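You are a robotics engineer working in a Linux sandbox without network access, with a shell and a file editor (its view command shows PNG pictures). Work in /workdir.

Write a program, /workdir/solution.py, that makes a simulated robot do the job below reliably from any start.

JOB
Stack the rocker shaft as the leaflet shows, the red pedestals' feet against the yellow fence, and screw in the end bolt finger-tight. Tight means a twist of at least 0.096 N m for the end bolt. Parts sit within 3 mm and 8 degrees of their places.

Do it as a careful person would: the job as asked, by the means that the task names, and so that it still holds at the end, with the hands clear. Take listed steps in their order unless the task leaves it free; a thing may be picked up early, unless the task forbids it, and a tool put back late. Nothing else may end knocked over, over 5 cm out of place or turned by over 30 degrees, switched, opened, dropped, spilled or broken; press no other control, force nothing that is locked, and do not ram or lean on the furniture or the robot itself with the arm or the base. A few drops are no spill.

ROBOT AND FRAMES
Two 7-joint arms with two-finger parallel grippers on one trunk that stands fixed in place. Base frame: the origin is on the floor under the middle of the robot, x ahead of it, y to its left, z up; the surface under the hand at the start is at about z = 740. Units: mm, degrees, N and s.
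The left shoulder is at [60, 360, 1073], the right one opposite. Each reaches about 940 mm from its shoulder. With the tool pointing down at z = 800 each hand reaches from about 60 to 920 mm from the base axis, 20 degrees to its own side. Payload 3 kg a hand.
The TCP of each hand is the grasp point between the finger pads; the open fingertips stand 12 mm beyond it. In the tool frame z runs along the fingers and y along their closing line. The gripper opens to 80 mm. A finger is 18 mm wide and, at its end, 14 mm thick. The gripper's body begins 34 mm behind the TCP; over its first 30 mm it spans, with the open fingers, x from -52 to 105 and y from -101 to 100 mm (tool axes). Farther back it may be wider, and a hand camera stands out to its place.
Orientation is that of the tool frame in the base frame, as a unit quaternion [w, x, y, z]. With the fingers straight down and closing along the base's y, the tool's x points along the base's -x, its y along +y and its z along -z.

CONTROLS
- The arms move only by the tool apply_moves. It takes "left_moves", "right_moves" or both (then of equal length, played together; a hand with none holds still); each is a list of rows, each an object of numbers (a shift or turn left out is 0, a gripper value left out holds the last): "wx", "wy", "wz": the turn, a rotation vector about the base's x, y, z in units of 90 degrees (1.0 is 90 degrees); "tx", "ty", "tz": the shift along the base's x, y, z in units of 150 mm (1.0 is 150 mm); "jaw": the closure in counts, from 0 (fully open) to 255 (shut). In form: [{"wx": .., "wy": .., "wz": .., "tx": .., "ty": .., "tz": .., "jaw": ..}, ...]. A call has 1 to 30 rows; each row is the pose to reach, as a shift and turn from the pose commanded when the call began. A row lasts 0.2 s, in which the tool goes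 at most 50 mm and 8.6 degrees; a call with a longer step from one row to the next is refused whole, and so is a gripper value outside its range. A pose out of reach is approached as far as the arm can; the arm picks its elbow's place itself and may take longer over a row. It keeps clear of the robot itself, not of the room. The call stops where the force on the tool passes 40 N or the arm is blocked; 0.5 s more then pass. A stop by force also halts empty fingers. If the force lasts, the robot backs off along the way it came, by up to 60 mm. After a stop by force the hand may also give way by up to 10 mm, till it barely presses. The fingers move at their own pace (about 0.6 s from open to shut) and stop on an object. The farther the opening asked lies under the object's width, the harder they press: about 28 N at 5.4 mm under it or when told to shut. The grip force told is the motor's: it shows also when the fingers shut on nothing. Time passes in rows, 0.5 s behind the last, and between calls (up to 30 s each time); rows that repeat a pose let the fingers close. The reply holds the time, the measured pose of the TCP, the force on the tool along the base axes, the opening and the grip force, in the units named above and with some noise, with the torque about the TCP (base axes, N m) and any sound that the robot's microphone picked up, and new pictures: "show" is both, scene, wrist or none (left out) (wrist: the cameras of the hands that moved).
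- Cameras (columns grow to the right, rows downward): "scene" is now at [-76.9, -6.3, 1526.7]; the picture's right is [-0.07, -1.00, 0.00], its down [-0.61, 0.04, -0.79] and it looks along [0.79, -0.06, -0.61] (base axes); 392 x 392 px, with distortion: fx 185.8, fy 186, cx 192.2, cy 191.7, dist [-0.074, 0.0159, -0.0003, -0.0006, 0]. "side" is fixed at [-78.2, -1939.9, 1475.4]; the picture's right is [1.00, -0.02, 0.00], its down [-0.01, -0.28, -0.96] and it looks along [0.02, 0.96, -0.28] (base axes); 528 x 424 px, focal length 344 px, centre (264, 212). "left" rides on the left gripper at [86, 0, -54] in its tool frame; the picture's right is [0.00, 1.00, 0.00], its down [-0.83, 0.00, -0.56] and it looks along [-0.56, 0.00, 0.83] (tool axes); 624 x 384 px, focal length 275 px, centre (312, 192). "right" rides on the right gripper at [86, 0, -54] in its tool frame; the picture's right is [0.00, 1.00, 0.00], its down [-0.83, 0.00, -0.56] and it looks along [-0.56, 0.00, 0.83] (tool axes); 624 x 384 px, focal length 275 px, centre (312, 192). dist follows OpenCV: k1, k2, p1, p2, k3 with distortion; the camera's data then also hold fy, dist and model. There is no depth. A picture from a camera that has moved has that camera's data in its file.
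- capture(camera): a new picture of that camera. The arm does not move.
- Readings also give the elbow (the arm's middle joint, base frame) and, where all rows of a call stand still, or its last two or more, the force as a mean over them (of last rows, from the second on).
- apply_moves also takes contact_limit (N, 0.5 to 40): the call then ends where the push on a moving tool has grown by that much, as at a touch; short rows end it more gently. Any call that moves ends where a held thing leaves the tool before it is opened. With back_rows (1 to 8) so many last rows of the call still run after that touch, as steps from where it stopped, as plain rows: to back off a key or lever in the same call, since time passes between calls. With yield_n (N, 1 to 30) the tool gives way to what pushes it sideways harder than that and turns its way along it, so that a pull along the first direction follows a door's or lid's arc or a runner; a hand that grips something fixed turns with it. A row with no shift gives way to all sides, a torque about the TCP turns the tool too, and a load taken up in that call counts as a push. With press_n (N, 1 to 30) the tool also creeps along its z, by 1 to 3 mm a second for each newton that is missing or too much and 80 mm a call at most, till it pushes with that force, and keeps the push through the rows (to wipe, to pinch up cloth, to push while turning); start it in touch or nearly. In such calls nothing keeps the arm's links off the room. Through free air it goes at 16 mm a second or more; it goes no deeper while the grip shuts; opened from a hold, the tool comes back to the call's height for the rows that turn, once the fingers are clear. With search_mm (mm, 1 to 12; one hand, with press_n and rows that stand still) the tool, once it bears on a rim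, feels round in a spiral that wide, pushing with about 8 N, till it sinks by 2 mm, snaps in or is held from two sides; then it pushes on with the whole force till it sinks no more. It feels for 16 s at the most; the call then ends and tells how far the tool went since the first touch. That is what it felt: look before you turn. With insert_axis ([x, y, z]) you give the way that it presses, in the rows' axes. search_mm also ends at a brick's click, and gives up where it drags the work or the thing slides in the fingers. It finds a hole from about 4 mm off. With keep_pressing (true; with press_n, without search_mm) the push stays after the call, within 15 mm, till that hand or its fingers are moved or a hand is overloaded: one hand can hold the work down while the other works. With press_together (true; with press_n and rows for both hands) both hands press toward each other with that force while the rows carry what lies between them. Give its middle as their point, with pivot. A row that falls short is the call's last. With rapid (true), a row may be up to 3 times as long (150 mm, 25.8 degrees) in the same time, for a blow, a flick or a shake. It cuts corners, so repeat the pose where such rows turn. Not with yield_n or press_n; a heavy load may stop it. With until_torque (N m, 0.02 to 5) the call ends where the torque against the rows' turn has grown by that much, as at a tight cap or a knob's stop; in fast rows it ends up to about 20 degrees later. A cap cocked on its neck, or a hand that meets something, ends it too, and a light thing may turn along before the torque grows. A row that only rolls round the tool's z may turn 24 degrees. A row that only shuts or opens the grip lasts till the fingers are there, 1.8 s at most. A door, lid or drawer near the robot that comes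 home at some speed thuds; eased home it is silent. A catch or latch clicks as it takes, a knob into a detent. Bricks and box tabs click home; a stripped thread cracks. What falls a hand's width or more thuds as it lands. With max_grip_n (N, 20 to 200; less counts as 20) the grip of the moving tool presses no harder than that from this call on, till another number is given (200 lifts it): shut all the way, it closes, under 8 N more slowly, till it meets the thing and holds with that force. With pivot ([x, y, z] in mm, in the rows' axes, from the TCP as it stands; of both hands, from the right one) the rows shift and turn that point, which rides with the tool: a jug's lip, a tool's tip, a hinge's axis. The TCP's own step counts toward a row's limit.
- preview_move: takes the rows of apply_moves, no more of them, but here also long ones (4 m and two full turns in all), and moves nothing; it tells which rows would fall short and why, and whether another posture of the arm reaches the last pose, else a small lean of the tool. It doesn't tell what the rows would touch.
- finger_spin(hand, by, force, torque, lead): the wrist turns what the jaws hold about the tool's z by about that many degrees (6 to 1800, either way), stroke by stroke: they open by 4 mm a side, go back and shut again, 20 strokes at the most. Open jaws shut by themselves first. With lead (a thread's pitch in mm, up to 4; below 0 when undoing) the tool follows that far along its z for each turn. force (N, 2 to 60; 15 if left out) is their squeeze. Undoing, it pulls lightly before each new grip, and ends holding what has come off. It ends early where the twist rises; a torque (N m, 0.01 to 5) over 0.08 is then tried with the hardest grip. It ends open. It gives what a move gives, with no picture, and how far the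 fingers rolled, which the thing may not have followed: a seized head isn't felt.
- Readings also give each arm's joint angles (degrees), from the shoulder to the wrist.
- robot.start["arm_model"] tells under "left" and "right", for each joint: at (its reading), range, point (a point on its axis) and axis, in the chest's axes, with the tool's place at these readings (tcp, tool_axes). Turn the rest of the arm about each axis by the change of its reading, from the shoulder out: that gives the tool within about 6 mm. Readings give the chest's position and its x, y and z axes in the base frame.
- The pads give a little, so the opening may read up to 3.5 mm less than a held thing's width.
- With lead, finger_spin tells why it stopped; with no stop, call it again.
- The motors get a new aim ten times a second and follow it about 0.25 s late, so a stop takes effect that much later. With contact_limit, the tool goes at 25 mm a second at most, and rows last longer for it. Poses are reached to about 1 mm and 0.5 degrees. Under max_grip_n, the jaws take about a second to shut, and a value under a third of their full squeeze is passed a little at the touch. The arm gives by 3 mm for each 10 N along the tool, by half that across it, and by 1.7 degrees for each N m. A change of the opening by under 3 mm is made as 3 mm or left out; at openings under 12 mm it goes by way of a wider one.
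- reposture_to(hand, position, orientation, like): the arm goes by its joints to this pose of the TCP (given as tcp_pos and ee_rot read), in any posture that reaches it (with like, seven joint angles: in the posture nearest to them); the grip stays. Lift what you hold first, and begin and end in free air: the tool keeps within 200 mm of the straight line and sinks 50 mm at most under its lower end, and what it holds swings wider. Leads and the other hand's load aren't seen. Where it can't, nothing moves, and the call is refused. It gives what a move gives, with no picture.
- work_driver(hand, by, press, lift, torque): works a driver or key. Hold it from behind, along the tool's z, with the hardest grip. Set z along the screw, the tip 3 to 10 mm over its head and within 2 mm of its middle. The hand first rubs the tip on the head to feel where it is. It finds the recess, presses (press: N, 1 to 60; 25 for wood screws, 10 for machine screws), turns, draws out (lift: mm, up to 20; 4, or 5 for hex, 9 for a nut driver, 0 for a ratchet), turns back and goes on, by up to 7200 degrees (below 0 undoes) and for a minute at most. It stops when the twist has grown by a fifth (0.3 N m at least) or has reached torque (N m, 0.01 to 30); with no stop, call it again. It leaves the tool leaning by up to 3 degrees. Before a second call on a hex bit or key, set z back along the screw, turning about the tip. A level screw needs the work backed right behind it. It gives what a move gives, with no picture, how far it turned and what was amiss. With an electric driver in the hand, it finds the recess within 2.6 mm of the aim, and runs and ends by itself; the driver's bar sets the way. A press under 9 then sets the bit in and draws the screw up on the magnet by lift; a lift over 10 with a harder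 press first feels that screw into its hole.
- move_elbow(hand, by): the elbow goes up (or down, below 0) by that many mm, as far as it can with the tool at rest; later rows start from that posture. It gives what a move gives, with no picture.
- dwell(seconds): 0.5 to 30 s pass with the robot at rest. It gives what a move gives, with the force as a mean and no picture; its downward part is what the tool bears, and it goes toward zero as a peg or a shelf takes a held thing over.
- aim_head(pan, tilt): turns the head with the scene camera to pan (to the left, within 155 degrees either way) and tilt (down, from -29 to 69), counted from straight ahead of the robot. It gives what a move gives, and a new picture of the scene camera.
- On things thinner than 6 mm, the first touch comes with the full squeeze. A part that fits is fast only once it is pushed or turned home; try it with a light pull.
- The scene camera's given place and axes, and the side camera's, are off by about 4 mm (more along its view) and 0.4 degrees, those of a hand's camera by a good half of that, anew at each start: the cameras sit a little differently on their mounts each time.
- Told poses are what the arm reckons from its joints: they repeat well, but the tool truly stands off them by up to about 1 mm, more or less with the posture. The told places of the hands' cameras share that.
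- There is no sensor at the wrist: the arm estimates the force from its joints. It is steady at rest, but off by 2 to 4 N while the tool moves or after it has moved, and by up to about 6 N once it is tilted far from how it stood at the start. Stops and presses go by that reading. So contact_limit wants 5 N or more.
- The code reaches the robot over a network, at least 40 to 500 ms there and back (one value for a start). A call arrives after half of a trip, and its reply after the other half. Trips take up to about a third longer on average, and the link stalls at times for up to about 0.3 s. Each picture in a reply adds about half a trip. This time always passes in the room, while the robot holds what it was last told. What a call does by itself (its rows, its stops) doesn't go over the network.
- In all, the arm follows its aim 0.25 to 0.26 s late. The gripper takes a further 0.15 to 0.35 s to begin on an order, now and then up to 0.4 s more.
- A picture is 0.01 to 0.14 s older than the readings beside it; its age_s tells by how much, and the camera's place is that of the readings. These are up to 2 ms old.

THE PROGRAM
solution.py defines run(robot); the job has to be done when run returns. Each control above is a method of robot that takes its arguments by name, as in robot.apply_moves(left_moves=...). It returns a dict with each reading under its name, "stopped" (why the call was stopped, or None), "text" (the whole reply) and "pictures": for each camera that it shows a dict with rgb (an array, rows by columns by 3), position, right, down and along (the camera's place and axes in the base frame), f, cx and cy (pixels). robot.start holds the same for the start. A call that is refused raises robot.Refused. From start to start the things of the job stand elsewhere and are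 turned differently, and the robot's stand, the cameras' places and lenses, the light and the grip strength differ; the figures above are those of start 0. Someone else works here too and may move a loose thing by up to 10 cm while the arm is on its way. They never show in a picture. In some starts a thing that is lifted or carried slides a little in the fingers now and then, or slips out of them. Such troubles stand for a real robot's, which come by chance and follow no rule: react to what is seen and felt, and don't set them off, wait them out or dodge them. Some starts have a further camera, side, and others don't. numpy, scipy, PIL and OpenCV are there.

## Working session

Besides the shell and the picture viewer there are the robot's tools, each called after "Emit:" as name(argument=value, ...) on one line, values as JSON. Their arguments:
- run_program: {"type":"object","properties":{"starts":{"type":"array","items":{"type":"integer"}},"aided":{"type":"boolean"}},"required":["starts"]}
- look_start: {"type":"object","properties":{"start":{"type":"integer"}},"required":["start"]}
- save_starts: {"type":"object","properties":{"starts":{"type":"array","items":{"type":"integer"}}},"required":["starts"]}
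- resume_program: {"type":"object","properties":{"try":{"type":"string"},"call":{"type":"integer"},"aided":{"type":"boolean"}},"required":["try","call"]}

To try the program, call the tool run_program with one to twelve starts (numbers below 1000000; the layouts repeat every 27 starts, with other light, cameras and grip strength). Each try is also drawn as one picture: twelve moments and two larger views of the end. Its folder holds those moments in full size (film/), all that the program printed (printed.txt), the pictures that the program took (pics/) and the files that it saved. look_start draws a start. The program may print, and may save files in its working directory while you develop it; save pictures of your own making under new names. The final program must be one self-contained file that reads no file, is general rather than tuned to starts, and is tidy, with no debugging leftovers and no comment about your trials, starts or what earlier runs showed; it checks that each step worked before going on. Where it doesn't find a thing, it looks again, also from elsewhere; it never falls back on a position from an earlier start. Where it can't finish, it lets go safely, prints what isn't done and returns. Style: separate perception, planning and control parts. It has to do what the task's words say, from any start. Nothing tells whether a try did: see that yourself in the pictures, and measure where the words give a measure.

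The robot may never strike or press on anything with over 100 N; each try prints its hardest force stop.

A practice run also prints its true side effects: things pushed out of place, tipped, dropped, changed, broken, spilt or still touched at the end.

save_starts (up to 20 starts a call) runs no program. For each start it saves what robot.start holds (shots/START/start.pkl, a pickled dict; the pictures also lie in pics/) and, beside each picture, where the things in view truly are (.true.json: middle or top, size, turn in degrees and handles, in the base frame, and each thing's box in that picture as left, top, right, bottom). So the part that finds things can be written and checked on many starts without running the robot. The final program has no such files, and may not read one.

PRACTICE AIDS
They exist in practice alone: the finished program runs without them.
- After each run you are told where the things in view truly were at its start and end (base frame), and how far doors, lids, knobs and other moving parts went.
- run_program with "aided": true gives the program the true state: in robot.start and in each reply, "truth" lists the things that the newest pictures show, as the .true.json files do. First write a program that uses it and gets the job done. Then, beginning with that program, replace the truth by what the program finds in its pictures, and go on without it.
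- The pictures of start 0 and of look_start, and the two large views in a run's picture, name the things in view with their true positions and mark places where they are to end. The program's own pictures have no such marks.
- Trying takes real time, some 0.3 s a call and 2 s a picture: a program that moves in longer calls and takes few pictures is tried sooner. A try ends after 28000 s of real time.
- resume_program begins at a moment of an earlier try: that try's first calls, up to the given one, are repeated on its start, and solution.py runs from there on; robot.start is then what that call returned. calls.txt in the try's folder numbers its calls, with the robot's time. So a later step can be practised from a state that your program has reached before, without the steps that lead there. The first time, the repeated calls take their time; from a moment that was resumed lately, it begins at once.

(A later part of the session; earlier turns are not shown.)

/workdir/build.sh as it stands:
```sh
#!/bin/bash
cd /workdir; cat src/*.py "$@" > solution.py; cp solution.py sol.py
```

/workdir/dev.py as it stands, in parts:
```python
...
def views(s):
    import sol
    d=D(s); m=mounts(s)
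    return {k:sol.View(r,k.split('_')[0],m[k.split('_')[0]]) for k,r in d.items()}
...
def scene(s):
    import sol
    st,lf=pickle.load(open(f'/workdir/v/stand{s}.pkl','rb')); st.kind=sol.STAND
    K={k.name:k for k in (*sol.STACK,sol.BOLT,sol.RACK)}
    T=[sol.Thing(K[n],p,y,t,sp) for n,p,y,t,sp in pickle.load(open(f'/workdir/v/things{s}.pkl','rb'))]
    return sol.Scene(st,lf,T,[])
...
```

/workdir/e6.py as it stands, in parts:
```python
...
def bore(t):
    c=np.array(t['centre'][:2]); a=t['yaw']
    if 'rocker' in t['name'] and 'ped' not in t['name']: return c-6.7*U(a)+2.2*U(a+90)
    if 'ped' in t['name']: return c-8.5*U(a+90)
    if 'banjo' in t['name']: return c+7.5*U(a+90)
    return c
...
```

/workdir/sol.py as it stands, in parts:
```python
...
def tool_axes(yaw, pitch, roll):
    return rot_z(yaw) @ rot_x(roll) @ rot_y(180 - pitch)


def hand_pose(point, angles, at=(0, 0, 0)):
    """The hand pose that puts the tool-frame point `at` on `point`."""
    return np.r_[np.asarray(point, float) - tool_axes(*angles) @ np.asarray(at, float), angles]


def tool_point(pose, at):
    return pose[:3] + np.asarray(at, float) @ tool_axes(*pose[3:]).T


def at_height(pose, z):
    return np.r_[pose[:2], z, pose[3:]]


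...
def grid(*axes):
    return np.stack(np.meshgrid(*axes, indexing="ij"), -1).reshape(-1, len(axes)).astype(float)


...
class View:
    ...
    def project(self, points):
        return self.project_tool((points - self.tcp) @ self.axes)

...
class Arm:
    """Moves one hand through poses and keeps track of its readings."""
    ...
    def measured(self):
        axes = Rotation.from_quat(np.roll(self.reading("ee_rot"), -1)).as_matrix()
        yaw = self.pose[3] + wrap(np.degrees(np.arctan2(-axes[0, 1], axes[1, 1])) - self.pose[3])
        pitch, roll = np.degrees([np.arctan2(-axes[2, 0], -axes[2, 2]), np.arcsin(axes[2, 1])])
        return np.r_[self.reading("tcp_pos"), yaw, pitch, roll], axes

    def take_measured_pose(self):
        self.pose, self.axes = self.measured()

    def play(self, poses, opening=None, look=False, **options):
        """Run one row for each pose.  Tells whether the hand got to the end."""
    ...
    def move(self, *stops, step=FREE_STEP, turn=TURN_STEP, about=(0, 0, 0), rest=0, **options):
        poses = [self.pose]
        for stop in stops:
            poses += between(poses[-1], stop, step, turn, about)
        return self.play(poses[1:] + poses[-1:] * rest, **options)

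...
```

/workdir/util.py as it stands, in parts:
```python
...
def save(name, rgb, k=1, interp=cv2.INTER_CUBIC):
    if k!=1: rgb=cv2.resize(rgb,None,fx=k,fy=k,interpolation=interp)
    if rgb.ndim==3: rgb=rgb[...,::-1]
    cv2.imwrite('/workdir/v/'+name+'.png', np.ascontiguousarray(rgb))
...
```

```bash
cd /workdir
cat > xh.py <<'EOF'
import pickle
np.set_printoptions(suppress=True,precision=1,linewidth=170)
def say(a,t=''):
    r=a.reply; h=a.hand
    print(t,a.measured()[0],'F',r[h+'_wrist_force'],'w',a.opening,r['stopped'] or '',[l for l in r['text'].split('\n') if l and not l.startswith(('left_','right_','chest','head','t:','left joints','right joints','Pictures','pictures'))][:2])
def tr(a,near,rad=60):
    for t in a.reply.get('truth',[]):
        if np.hypot(t['centre'][0]-near[0],t['centre'][1]-near[1])<rad: print('   T',t['name'],t['centre'],t['yaw'],t['tilt'])
def P(*v): return np.array(v+(0,)*(6-len(v)),float)
EOF
cat > x1.py <<'EOF'
def drag(a,bore,h,ang,op,vec,depth):
    tips=grid([-8.5,8.5],[-op/2-14.5,op/2+14.5],[11]); tip=tips[(tips@tool_axes(*ang).T)[:,2].argmin()]
    at=lambda z,d=(0,0):hand_pose([bore[0]+d[0],bore[1]+d[1],740+h+z],ang,tip)
    a.move(at_height(at(0),1062),opening=op); a.move(at(40),at(4),rest=2,look=True); say(a,'above'); tr(a,bore,30)
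    a.move(at(-12),step=1.5,contact_limit=5); say(a,'touch'); z=tool_point(a.measured()[0],tip)[2]-740-h; print('  dip',z)
    z+=depth
    a.move(at(z),rest=2); say(a,'rest')
    a.move(at(z,vec),step=5,contact_limit=15,rest=1); say(a,'dragged')
    a.move(at(60,vec),look=True,rest=1); tr(a,np.add(bore,vec),70)
    a.move(at_height(a.pose,1062))
def run(robot):
    L,R=Arm(robot,'left'),Arm(robot,'right')
    R.move(P(470,-500,1090,90))
    L.move(P(700,260,1062,-180,-20),opening=0); L.move(P(860,260,850,-180,-20),rest=2); say(L,'before')
    L.move(P(930,260,850,-180,-20),step=3,contact_limit=6,rest=0); say(L,'leaflet'); L.play([L.pose]*3,look=True); say(L)
    L.move(P(700,260,1062,-180,-20)); L.move(P(600,260,1062,-180,-20))
    U=lambda a:np.array([np.cos(np.radians(a)),np.sin(np.radians(a))])
    drag(L,np.array([592,214])-5*U(85)+2.2*U(175),14,(-180,-15,40),80,(-20,90),0.5)
    L.move(P(470,500,1090,-90))
    drag(R,np.array([497,-66]),20,(180,-15,-40),80,(-10,-70),0.5)
    drag(R,np.array([576,-24])-8.5*U(265),18,(180,-15,-40),80,(-70,30),0.5)
EOF
./build.sh xh.py x1.py
```

```text
(no output)
```

Emit:
run_program(starts=[0], aided=true)

```text
start 0: the program ran to its end; ended at 78 s after 29 calls; force stops 0; side effects: none; picture: runs/023_start0/film.png
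truly, at the start (base frame, mm): exhaust rocker middle [592.0, 214.0, 747.0], turned 85.0 degrees; rocker pedestal middle [576.0, -24.0, 749.0], turned 175.0 degrees; intake rocker middle [579.0, 64.0, 747.0], turned 135.0 degrees; spacer spring middle [803.0, -254.0, 750.0], turned 45.0 degrees; intake rocker middle [641.0, 215.0, 747.0], turned 85.0 degrees; rocker pedestal middle [765.0, -148.0, 749.0], turned 169.0 degrees; exhaust rocker middle [674.0, 104.0, 747.0], turned -102.0 degrees; copper ring middle [605.0, -125.0, 766.0], turned -86.0 degrees; oil feed banjo middle [748.0, -243.0, 745.0], turned -11.0 degrees; copper ring middle [605.0, -175.0, 766.0], turned -95.0 degrees; exhaust rocker middle [744.0, 119.0, 747.0], turned -77.0 degrees; rocker pedestal middle [797.0, -1.0, 749.0], turned -74.0 degrees; intake rocker middle [742.0, 225.0, 747.0], turned -99.0 degrees; spacer spring middle [497.0, -66.0, 750.0], turned -146.0 degrees; intake rocker middle [834.0, 104.0, 747.0], turned -178.0 degrees; rocker pedestal middle [844.0, -166.0, 749.0], turned -173.0 degrees
truly, at the end (base frame, mm): exhaust rocker middle [574.0, 295.0, 747.0], turned 88.0 degrees; rocker pedestal middle [517.0, 8.0, 749.0], turned -160.0 degrees; intake rocker middle [579.0, 64.0, 747.0], turned 135.0 degrees; intake rocker middle [641.0, 215.0, 747.0], turned 85.0 degrees; rocker pedestal middle [765.0, -148.0, 749.0], turned 169.0 degrees; exhaust rocker middle [674.0, 104.0, 747.0], turned -102.0 degrees; copper ring middle [605.0, -125.0, 766.0], turned -86.0 degrees; oil feed banjo middle [748.0, -243.0, 745.0], turned -11.0 degrees; copper ring middle [605.0, -175.0, 766.0], turned -95.0 degrees; exhaust rocker middle [744.0, 119.0, 747.0], turned -77.0 degrees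; rocker pedestal middle [797.0, -1.0, 749.0], turned -74.0 degrees; intake rocker middle [742.0, 225.0, 747.0], turned -99.0 degrees; spacer spring middle [493.0, -69.0, 750.0], turned -145.0 degrees; intake rocker middle [834.0, 104.0, 747.0], turned -178.0 degrees; rocker pedestal middle [844.0, -166.0, 749.0], turned -173.0 degrees; exhaust rocker middle [829.0, 193.0, 747.0], turned -79.0 degrees
 24 (left hand): the force on the tool changed by as much as was asked; the commanded pose now lies on the row's line, as far along as the tool got"]
 [ 924.8  260.6  850.2 -180.   -20.2    0.1] F [-1.2, -1.3, 0.0] w 0.0  []
above [ 594.5  175.4  802.8 -179.8  -14.8   39.9] F [-1.4, -1.2, -0.4] w 80.0  []
   T exhaust rocker [592.0, 214.0, 747.0] 85.0 0
touch [ 594.3  175.8  797.6 -179.8  -15.    39.8] F [-0.4, -1.8, 1.6] w 79.8 stopped in row 6 (left hand): the force on the tool changed by as much as was asked; the commanded pose now lies on the row's line, as far along as the tool got ["stopped in row 6 (left hand): the force on the tool changed by as much as was asked; the commanded pose now lies on the row's line, as far along as the tool got"]
  dip -1.1247533113609052
rest [ 595.2  176.2  798.  -179.8  -14.8   39.9] F [-0.6, -1.1, 1.3] w 80.0  []
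dragged [ 574.8  264.8  798.7 -179.9  -15.    39.9] F [-0.6, -2.9, 4.6] w 79.6  []
   T exhaust rocker [574.0, 295.0, 747.0] 88.0 0
above [502.5 -32.6 808.7 180.2 -15.3 -39.7] F [-0.3, -1.9, 1.9] w 80.0  []
   T spacer spring [497.0, -66.0, 750.0] -146.0 0
touch [502.9 -32.7 803.1 180.3 -15.4 -39.7] F [-1.3, 0.0, 4.3] w 79.8 stopped in row 7 (right hand): the force on the tool changed by as much as was asked; the commanded pose now lies on the row's line, as far along as the tool got ["stopped in row 7 (right hand): the force on the tool changed by as much as was asked; the commanded pose now lies on the row's line, as far along as the tool got"]
  dip -1.624146140664834
rest [501.9 -33.  803.6 179.7 -14.7 -40.1] F [0.0, -2.2, 3.1] w 79.8  []
dragged [ 491.5 -102.   803.5  179.8  -14.7  -40.3] F [0.1, 0.0, 1.1] w 80.0  []
   T spacer spring [493.0, -69.0, 750.0] -145.0 0
above [581.5  17.8 806.5 179.9 -14.8 -40.2] F [-1.2, -1.2, 3.3] w 80.0  []
   T rocker pedestal [576.0, -24.0, 749.0] 175.0 0
touch [581.4  17.8 801.8 179.7 -14.7 -40.1] F [-1.7, -0.6, 4.6] w 79.8 stopped in row 6 (right hand): the force on the tool changed by as much as was asked; the commanded pose now lies on the row's line, as far along as the tool got ["stopped in row 6 (right hand): the force on the tool changed by as much as was asked; the commanded pose now lies on the row's line, as far along as the tool got"]
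  dip -1.1233594029935148
rest [582.3  18.6 801.9 179.7 -14.7 -40.1] F [-1.4, -1.3, 2.6] w 80.0  []
dragged [512.4  48.  802.6 180.1 -15.2 -39.7] F [1.8, -1.8, 4.5] w 79.6  []
   T rocker pedestal [517.0, 8.0, 749.0] -160.0 0
```

```bash
cd /workdir && head -3 runs/023_start0/printed.txt | cut -c1-200; ls runs/023_start0/pics; sed -i "s/r\['stopped'\] or '',/(r['stopped'] or '')[:70],/; s/'Pictures','pictures'))\]\[:2\]/'Pictures','pictures','stopped'))][:2]/" xh.py; python3 -c "
from dev import *
lf=scene(0).leaflets; print(lf[np.abs(lf[:,1]-260)<8])"
```

```text
before [ 859.7  260.1  850.4 -180.   -19.9    0.1] F [1.0, -1.1, 1.4] w 0.0  []
leaflet [ 924.8  260.9  850.6 -180.   -20.2    0.1] F [-2.6, -0.6, 1.5] w 0.0 stopped in row 24 (left hand): the force on the tool changed by as much as was asked; the commanded pose now lies on the r
 [ 924.8  260.6  850.2 -180.   -20.2    0.1] F [-1.2, -1.3, 0.0] w 0.0  []
000_left.json
000_left.png
000_right.json
000_right.png
000_scene.json
000_scene.png
000_side.json
000_side.png
007_left.json
007_left.png
012_left.json
012_left.png
018_left.json
018_left.png
023_right.json
023_right.png
029_right.json
029_right.png
032_right.json
032_right.png
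038_right.json
038_right.png
[[889.5 253.5]
 [889.5 258. ]
 [889.5 262.5]
 [889.5 267. ]]
```

View /workdir/runs/023_start0/film.png

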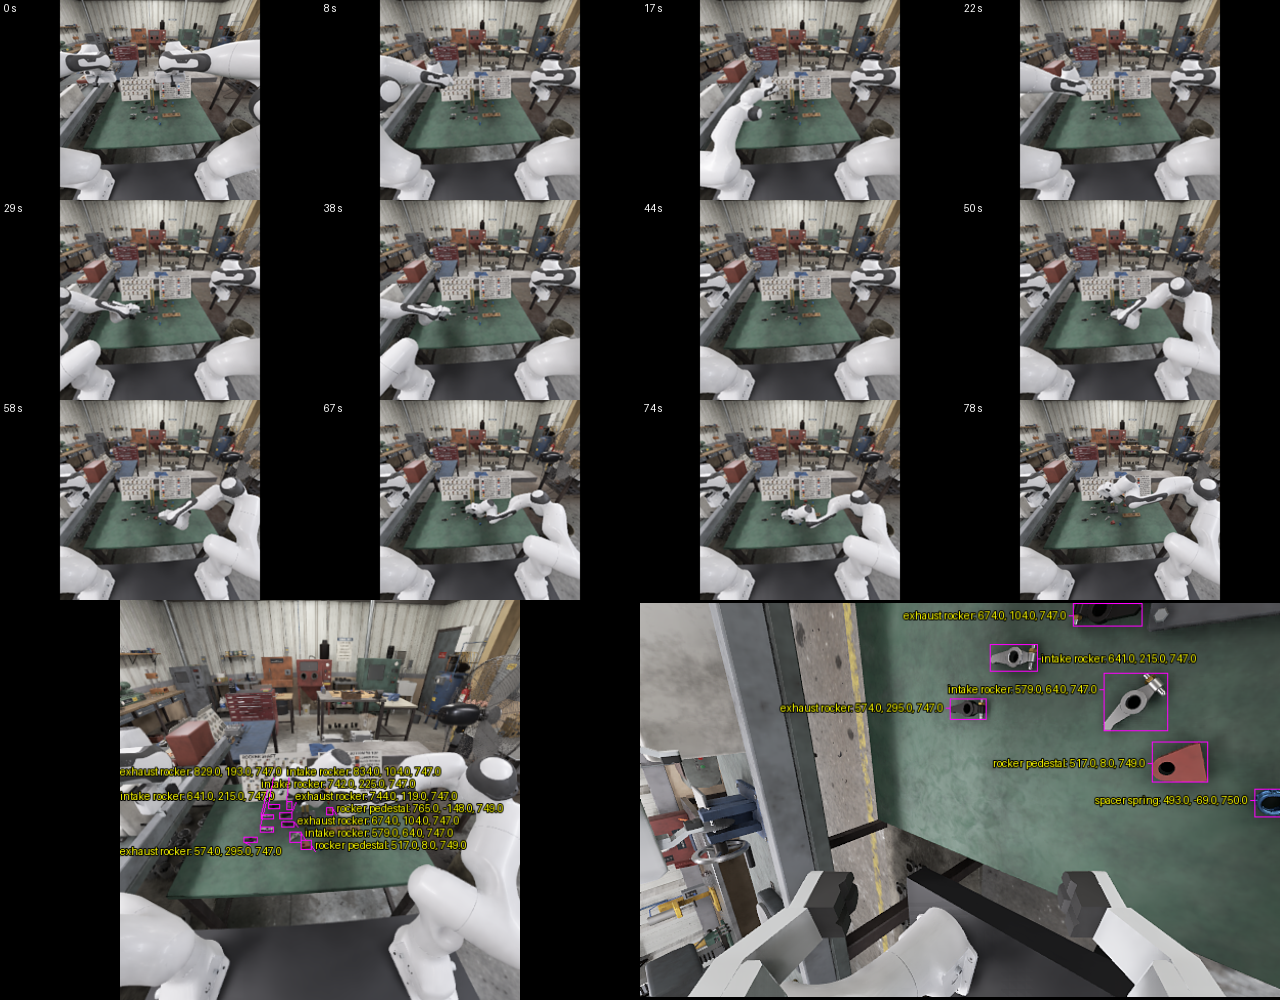

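View /workdir/runs/023_start0/pics/007_left.png

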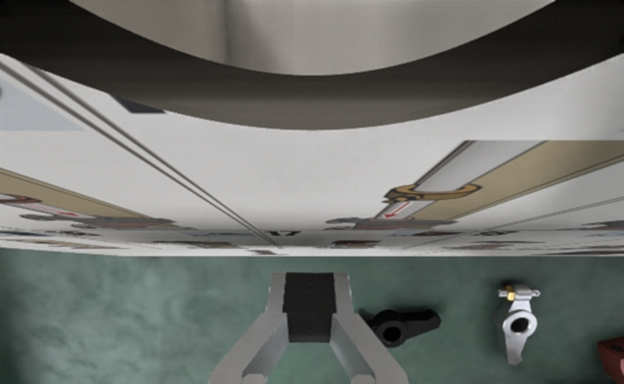

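```bash
cd /workdir
cat > x1.py <<'EOF'
def drag(a,bore,h,ang,op,vec,depth,**kw):
    tips=grid([-8.5,8.5],[-op/2-14.5,op/2+14.5],[11]); tip=tips[(tips@tool_axes(*ang).T)[:,2].argmin()]
    at=lambda z,d=(0,0):hand_pose([bore[0]+d[0],bore[1]+d[1],740+h+z],ang,tip)
    a.move(at_height(at(0),1062),opening=op); a.move(at(40),at(4),rest=2,look=True); print(a.reply[a.hand+'_wrist_force']); tr(a,bore,40)
    a.move(at(-12),step=1.5,contact_limit=5); z=tool_point(a.measured()[0],tip)[2]-740-h; print('  dip %.1f'%z,a.reply[a.hand+'_wrist_force'])
    z+=depth
    a.move(at(z),at(z,vec),step=5,**(kw or dict(contact_limit=20))); say(a,'dragged '+str(vec))
    a.take_measured_pose(); a.move(at(60,vec),look=True,rest=1); tr(a,np.add(bore,vec),70)
    a.move(at_height(a.pose,1062))
def run(robot):
    L,R=Arm(robot,'left'),Arm(robot,'right')
    R.move(P(470,-500,1090,90))
    U=lambda a:np.array([np.cos(np.radians(a)),np.sin(np.radians(a))])
    L.move(P(600,260,1062,-180,-20))
    drag(L,np.array([592,214])+2.2*U(175)+18*U(85),12,(-180,-15,40),80,(-60,70),-0.8)
    drag(L,np.array([641,215])+2.2*U(175)-26*U(85),11,(-180,10,25),0,(0,90),-0.8)
    L.move(P(470,500,1090,-90))
    drag(R,np.array([497,-66]),20,(180,-15,-40),80,(-10,-70),-0.8)
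    drag(R,np.array([576,-24])+12*U(265),18,(180,-15,-40),80,(-90,30),0,press_n=6,insert_axis=[0,0,-1])
    drag(R,np.array([749.4,-245.6]),10,(180,-15,-40),80,(0,-80),-0.8)
    drag(R,np.array([803,-254]),20,(180,0,-45),80,(0,-80),0,press_n=6,insert_axis=[0,0,-1])
EOF
./build.sh xh.py x1.py
cat > t19.py <<'EOF'
from dev import *
from sol import *
V=views(21); sc=scene(21); lf=sc.leaflets; ims=[]
i=np.argmax(np.diff(lf[:,1])); ends=[lf[i],lf[i+1]]; print(lf[i-3:i+5])
for n in ('left_s1','right_s1','left_s2','right_s2'):
    v=V[n]; k=2; im=cv2.resize((255*(v.rgb/255)**.75).astype(np.uint8),None,fx=k,fy=k,interpolation=cv2.INTER_CUBIC)
    for e in ends:
        for lean,col in ((.48,(255,0,0)),(.6,(0,0,255))):
            cv2.polylines(im,[(v.project(np.array([[*e,740],[e[0]+lean*200,e[1],940]]))*k).astype(np.int32)],False,col,1)
    ims.append(im[:260])
save('a',np.vstack(ims))
EOF
python3 t19.py
```

```text
[[ 900.  -120. ]
 [ 900.  -115.5]
 [ 900.  -111. ]
 [ 904.5 -106.5]
 [ 966.     6. ]
 [ 907.5   10.5]
 [ 867.    15. ]
 [ 867.    19.5]]
```

Emit:
run_program(starts=[0], aided=true)

```text
start 0: the program ran to its end; ended at 98 s after 39 calls; force stops 0; side effects: none; picture: runs/024_start0/film.png
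truly, at the start (base frame, mm): exhaust rocker middle [592.0, 214.0, 747.0], turned 85.0 degrees; rocker pedestal middle [576.0, -24.0, 749.0], turned 175.0 degrees; intake rocker middle [579.0, 64.0, 747.0], turned 135.0 degrees; spacer spring middle [803.0, -254.0, 750.0], turned 45.0 degrees; intake rocker middle [641.0, 215.0, 747.0], turned 85.0 degrees; rocker pedestal middle [765.0, -148.0, 749.0], turned 169.0 degrees; exhaust rocker middle [674.0, 104.0, 747.0], turned -102.0 degrees; copper ring middle [605.0, -125.0, 766.0], turned -86.0 degrees; oil feed banjo middle [748.0, -243.0, 745.0], turned -11.0 degrees; copper ring middle [605.0, -175.0, 766.0], turned -95.0 degrees; exhaust rocker middle [744.0, 119.0, 747.0], turned -77.0 degrees; rocker pedestal middle [797.0, -1.0, 749.0], turned -74.0 degrees; intake rocker middle [742.0, 225.0, 747.0], turned -99.0 degrees; spacer spring middle [497.0, -66.0, 750.0], turned -146.0 degrees; intake rocker middle [834.0, 104.0, 747.0], turned -178.0 degrees; rocker pedestal middle [844.0, -166.0, 749.0], turned -173.0 degrees
truly, at the end (base frame, mm): exhaust rocker middle [530.0, 283.0, 747.0], turned 86.0 degrees; rocker pedestal middle [484.0, 6.0, 749.0], turned 175.0 degrees; intake rocker middle [579.0, 64.0, 747.0], turned 135.0 degrees; spacer spring middle [804.0, -250.0, 750.0], turned 35.0 degrees; intake rocker middle [642.0, 307.0, 747.0], turned 85.0 degrees; rocker pedestal middle [765.0, -148.0, 749.0], turned 169.0 degrees; exhaust rocker middle [674.0, 104.0, 747.0], turned -102.0 degrees; copper ring middle [605.0, -125.0, 766.0], turned -86.0 degrees; oil feed banjo middle [750.0, -323.0, 745.0], turned -10.0 degrees; copper ring middle [605.0, -175.0, 766.0], turned -95.0 degrees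; exhaust rocker middle [744.0, 119.0, 747.0], turned -77.0 degrees; rocker pedestal middle [797.0, -1.0, 749.0], turned -74.0 degrees; intake rocker middle [742.0, 225.0, 747.0], turned -99.0 degrees; spacer spring middle [494.0, -71.0, 750.0], turned -144.0 degrees; intake rocker middle [834.0, 104.0, 747.0], turned -178.0 degrees; rocker pedestal middle [844.0, -166.0, 749.0], turned -173.0 degrees
[-0.6, -2.5, 0.6]
   T exhaust rocker [592.0, 214.0, 747.0] 85.0 0
  dip 0.0 [0.6, -2.3, 2.3]
dragged (-60, 70) [ 536.   268.3  797.  -179.7  -14.7   40. ] F [0.7, -2.8, 4.2] w 79.4  []
   T exhaust rocker [530.0, 283.0, 747.0] 86.0 0
[-0.4, -1.1, 0.8]
   T intake rocker [642.0, 215.0, 747.0] 85.0 0
  dip 1.1 [-0.5, -1.4, 2.2]
dragged (0, 90) [ 630.1  271.8  769.1 -180.     9.9   25.2] F [-0.6, -2.9, 4.1] w 0.0  []
   T intake rocker [642.0, 307.0, 747.0] 85.0 0
[-1.6, -1.0, 1.6]
   T spacer spring [497.0, -66.0, 750.0] -146.0 0
  dip -1.2 [-0.6, -1.6, 2.7]
dragged (-10, -70) [ 491.7 -102.5  802.8  180.   -15.2  -40. ] F [0.7, 1.1, 2.2] w 80.0  []
   T spacer spring [494.0, -71.0, 750.0] -144.0 0
[-0.7, -1.1, 1.1]
   T rocker pedestal [576.0, -24.0, 749.0] 175.0 0
  dip 1.0 [-1.5, -0.9, 2.9]
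dragged (-90, 30) [490.2  27.5 803.3 180.  -14.9 -39.9] F [1.9, -2.6, 6.4] w 79.4  []
   T rocker pedestal [484.0, 6.0, 749.0] 175.0 0
   T spacer spring [494.0, -71.0, 750.0] -144.0 0
[-0.7, -1.0, 1.3]
   T oil feed banjo [748.0, -243.0, 745.0] -11.0 0
  dip 0.8 [-1.1, -1.8, 2.8]
dragged (0, -80) [ 755.3 -292.   795.7  180.4  -15.2  -39.9] F [-1.6, 1.0, 4.5] w 79.4  []
   T oil feed banjo [750.0, -323.0, 745.0] -10.0 0
[-1.4, -2.0, 0.4]
   T spacer spring [803.0, -254.0, 750.0] 45.0 0
  dip 0.8 [-1.0, -0.4, 3.2]
dragged (0, -80) [ 810.8 -303.   793.1  180.1   -0.1  -45.1] F [-1.0, -1.0, 1.4] w 80.0  []
   T oil feed banjo [750.0, -323.0, 745.0] -10.0 0
```

```bash
cd /workdir
sed -i '/^def run/,$d' x1.py; cat >> x1.py <<'EOF'
def run(robot):
    L,R=Arm(robot,'left'),Arm(robot,'right')
    L.move(P(470,500,1090,-90)); R.move(P(470,-300,1090,180))
    def where(p): return np.array(min([t['centre'][:2] for t in R.reply['truth'] if 'spring' in t['name']],key=lambda c:np.hypot(*(np.array(c)-p))))
    p=np.array([497.,-66])
    drag(R,p+[0,8],20,(180,-15,-40),80,(0,-50),-0.8); p=where(p)
    drag(R,p+[0,7],20,(180,0,-45),80,(0,-50),-0.8); p=where(p)
    drag(R,p+[0,13],20,(180,15,-30),0,(0,-50),-0.5); p=where(p)
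    drag(R,p+[0,5],20,(180,15,-30),0,(0,-50),-0.8); p=where(p)
    drag(R,p+[0,8],20,(-80,-46,20),80,(0,-50),-0.8)
EOF
./build.sh xh.py x1.py
sed -i 's/i=np.argmax(np.diff(lf\[:,1\])); ends=\[lf\[i\],lf\[i+1\]\]/i=np.argmax(np.diff(lf[:,1])); ends=[lf[i]-[4,0],lf[i+3]-[0,4]]/' t19.py; python3 t19.py >/dev/null
```

```text
(no output)
```

Emit:
run_program(starts=[0], aided=true)

```text
start 0: the program crashed; ended at 56 s after 27 calls; force stops 0; side effects: none; picture: runs/025_start0/film.png
truly, at the start (base frame, mm): exhaust rocker middle [592.0, 214.0, 747.0], turned 85.0 degrees; rocker pedestal middle [576.0, -24.0, 749.0], turned 175.0 degrees; intake rocker middle [579.0, 64.0, 747.0], turned 135.0 degrees; spacer spring middle [803.0, -254.0, 750.0], turned 45.0 degrees; intake rocker middle [641.0, 215.0, 747.0], turned 85.0 degrees; rocker pedestal middle [765.0, -148.0, 749.0], turned 169.0 degrees; exhaust rocker middle [674.0, 104.0, 747.0], turned -102.0 degrees; copper ring middle [605.0, -125.0, 766.0], turned -86.0 degrees; oil feed banjo middle [748.0, -243.0, 745.0], turned -11.0 degrees; copper ring middle [605.0, -175.0, 766.0], turned -95.0 degrees; exhaust rocker middle [744.0, 119.0, 747.0], turned -77.0 degrees; rocker pedestal middle [797.0, -1.0, 749.0], turned -74.0 degrees; intake rocker middle [742.0, 225.0, 747.0], turned -99.0 degrees; spacer spring middle [497.0, -66.0, 750.0], turned -146.0 degrees; intake rocker middle [834.0, 104.0, 747.0], turned -178.0 degrees; rocker pedestal middle [844.0, -166.0, 749.0], turned -173.0 degrees
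truly, at the end (base frame, mm): exhaust rocker middle [592.0, 214.0, 747.0], turned 85.0 degrees; rocker pedestal middle [576.0, -24.0, 749.0], turned 175.0 degrees; intake rocker middle [579.0, 64.0, 747.0], turned 135.0 degrees; spacer spring middle [803.0, -254.0, 750.0], turned 45.0 degrees; intake rocker middle [641.0, 215.0, 747.0], turned 85.0 degrees; rocker pedestal middle [765.0, -148.0, 749.0], turned 169.0 degrees; exhaust rocker middle [674.0, 104.0, 747.0], turned -102.0 degrees; copper ring middle [605.0, -125.0, 766.0], turned -86.0 degrees; oil feed banjo middle [748.0, -243.0, 745.0], turned -11.0 degrees; exhaust rocker middle [744.0, 119.0, 747.0], turned -77.0 degrees; rocker pedestal middle [797.0, -1.0, 749.0], turned -74.0 degrees; intake rocker middle [742.0, 225.0, 747.0], turned -99.0 degrees; spacer spring middle [496.0, -127.0, 750.0], turned -142.0 degrees; intake rocker middle [834.0, 104.0, 747.0], turned -178.0 degrees; rocker pedestal middle [844.0, -166.0, 749.0], turned -173.0 degrees; exhaust rocker middle [829.0, 193.0, 747.0], turned -79.0 degrees
 spacer spring [497.0, -66.0, 750.0] -146.0 0
  dip 0.2 [-0.7, -0.5, 3.3]
dragged (0, -50) [502.7 -75.1 804.1 180.1 -15.  -40.2] F [-1.0, 0.3, 1.5] w 80.0  []
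   T spacer spring [499.0, -112.0, 750.0] -143.0 0
[-0.9, -1.5, 0.9]
   T spacer spring [499.0, -112.0, 750.0] -143.0 0
  dip 0.8 [-1.5, -1.4, 1.9]
dragged (0, -50) [ 507.  -123.9  805.9  179.8   -0.   -45. ] F [-0.4, -0.1, 0.9] w 80.0  []
   T spacer spring [496.0, -127.0, 750.0] -142.0 0
[-0.5, -1.2, 1.2]
   T spacer spring [496.0, -127.0, 750.0] -142.0 0
  dip 92.8 [-0.4, -1.9, 1.5]
dragged (0, -50) [ 496.1 -116.2  870.2  180.1    1.8  -40.9] F [0.7, -2.6, 1.4] w 0.0  ['right hand out of reach, approached as far as the arm can: row 1 (row 1: joint 5, 6 at its end (1 is at the shoulder); short by 3.0 mm and 5.0 degrees)']
   T spacer spring [496.0, -127.0, 750.0] -142.0 0
[-1.0, -1.2, 1.5]
   T spacer spring [496.0, -127.0, 750.0] -142.0 0
  dip 75.5 [-1.2, 0.4, 2.0]
dragged (0, -50) [ 487.7 -115.5  853.6  180.1    3.4  -37.8] F [-0.6, -1.1, 1.8] w 0.0  ['right hand out of reach, approached as far as the arm can: row 1 (row 1: joint 5, 6 at its end (1 is at the shoulder); short by 2.0 mm and 7.0 degrees)']
   T spacer spring [496.0, -127.0, 750.0] -142.0 0
Traceback (most recent call last):
  File "solution.py", line 1021, in run
    drag(R,p+[0,8],20,(-80,-46,20),80,(0,-50),-0.8)
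    ~~~~^^^^^^^^^^^^^^^^^^^^^^^^^^^^^^^^^^^^^^^^^^^
  File "solution.py", line 1006, in drag
    a.move(at_height(at(0),1062),opening=op); a.move(at(40),at(4),rest=2,look=True); print(a.reply[a.hand+'_wrist_force']); tr(a,bore,40)
    ~~~~~~^^^^^^^^^^^^^^^^^^^^^^^^^^^^^^^^^^
  File "solution.py", line 977, in move
    return self.play(poses[1:] + poses[-1:] * rest, **options)
           ~~~~~~~~~^^^^^^^^^^^^^^^^^^^^^^^^^^^^^^^^^^^^^^^^^^
  File "solution.py", line 962, in play
    self.reply = self.robot.apply_moves(**{self.hand + "_moves": rows}, show=show, **options)
                 ~~~~~~~~~~~~~~~~~~~~~~^^^^^^^^^^^^^^^^^^^^^^^^^^^^^^^^^^^^^^^^^^^^^^^^^^^^^^
Refused: row 1 steps farther than a row can; nothing moved
```

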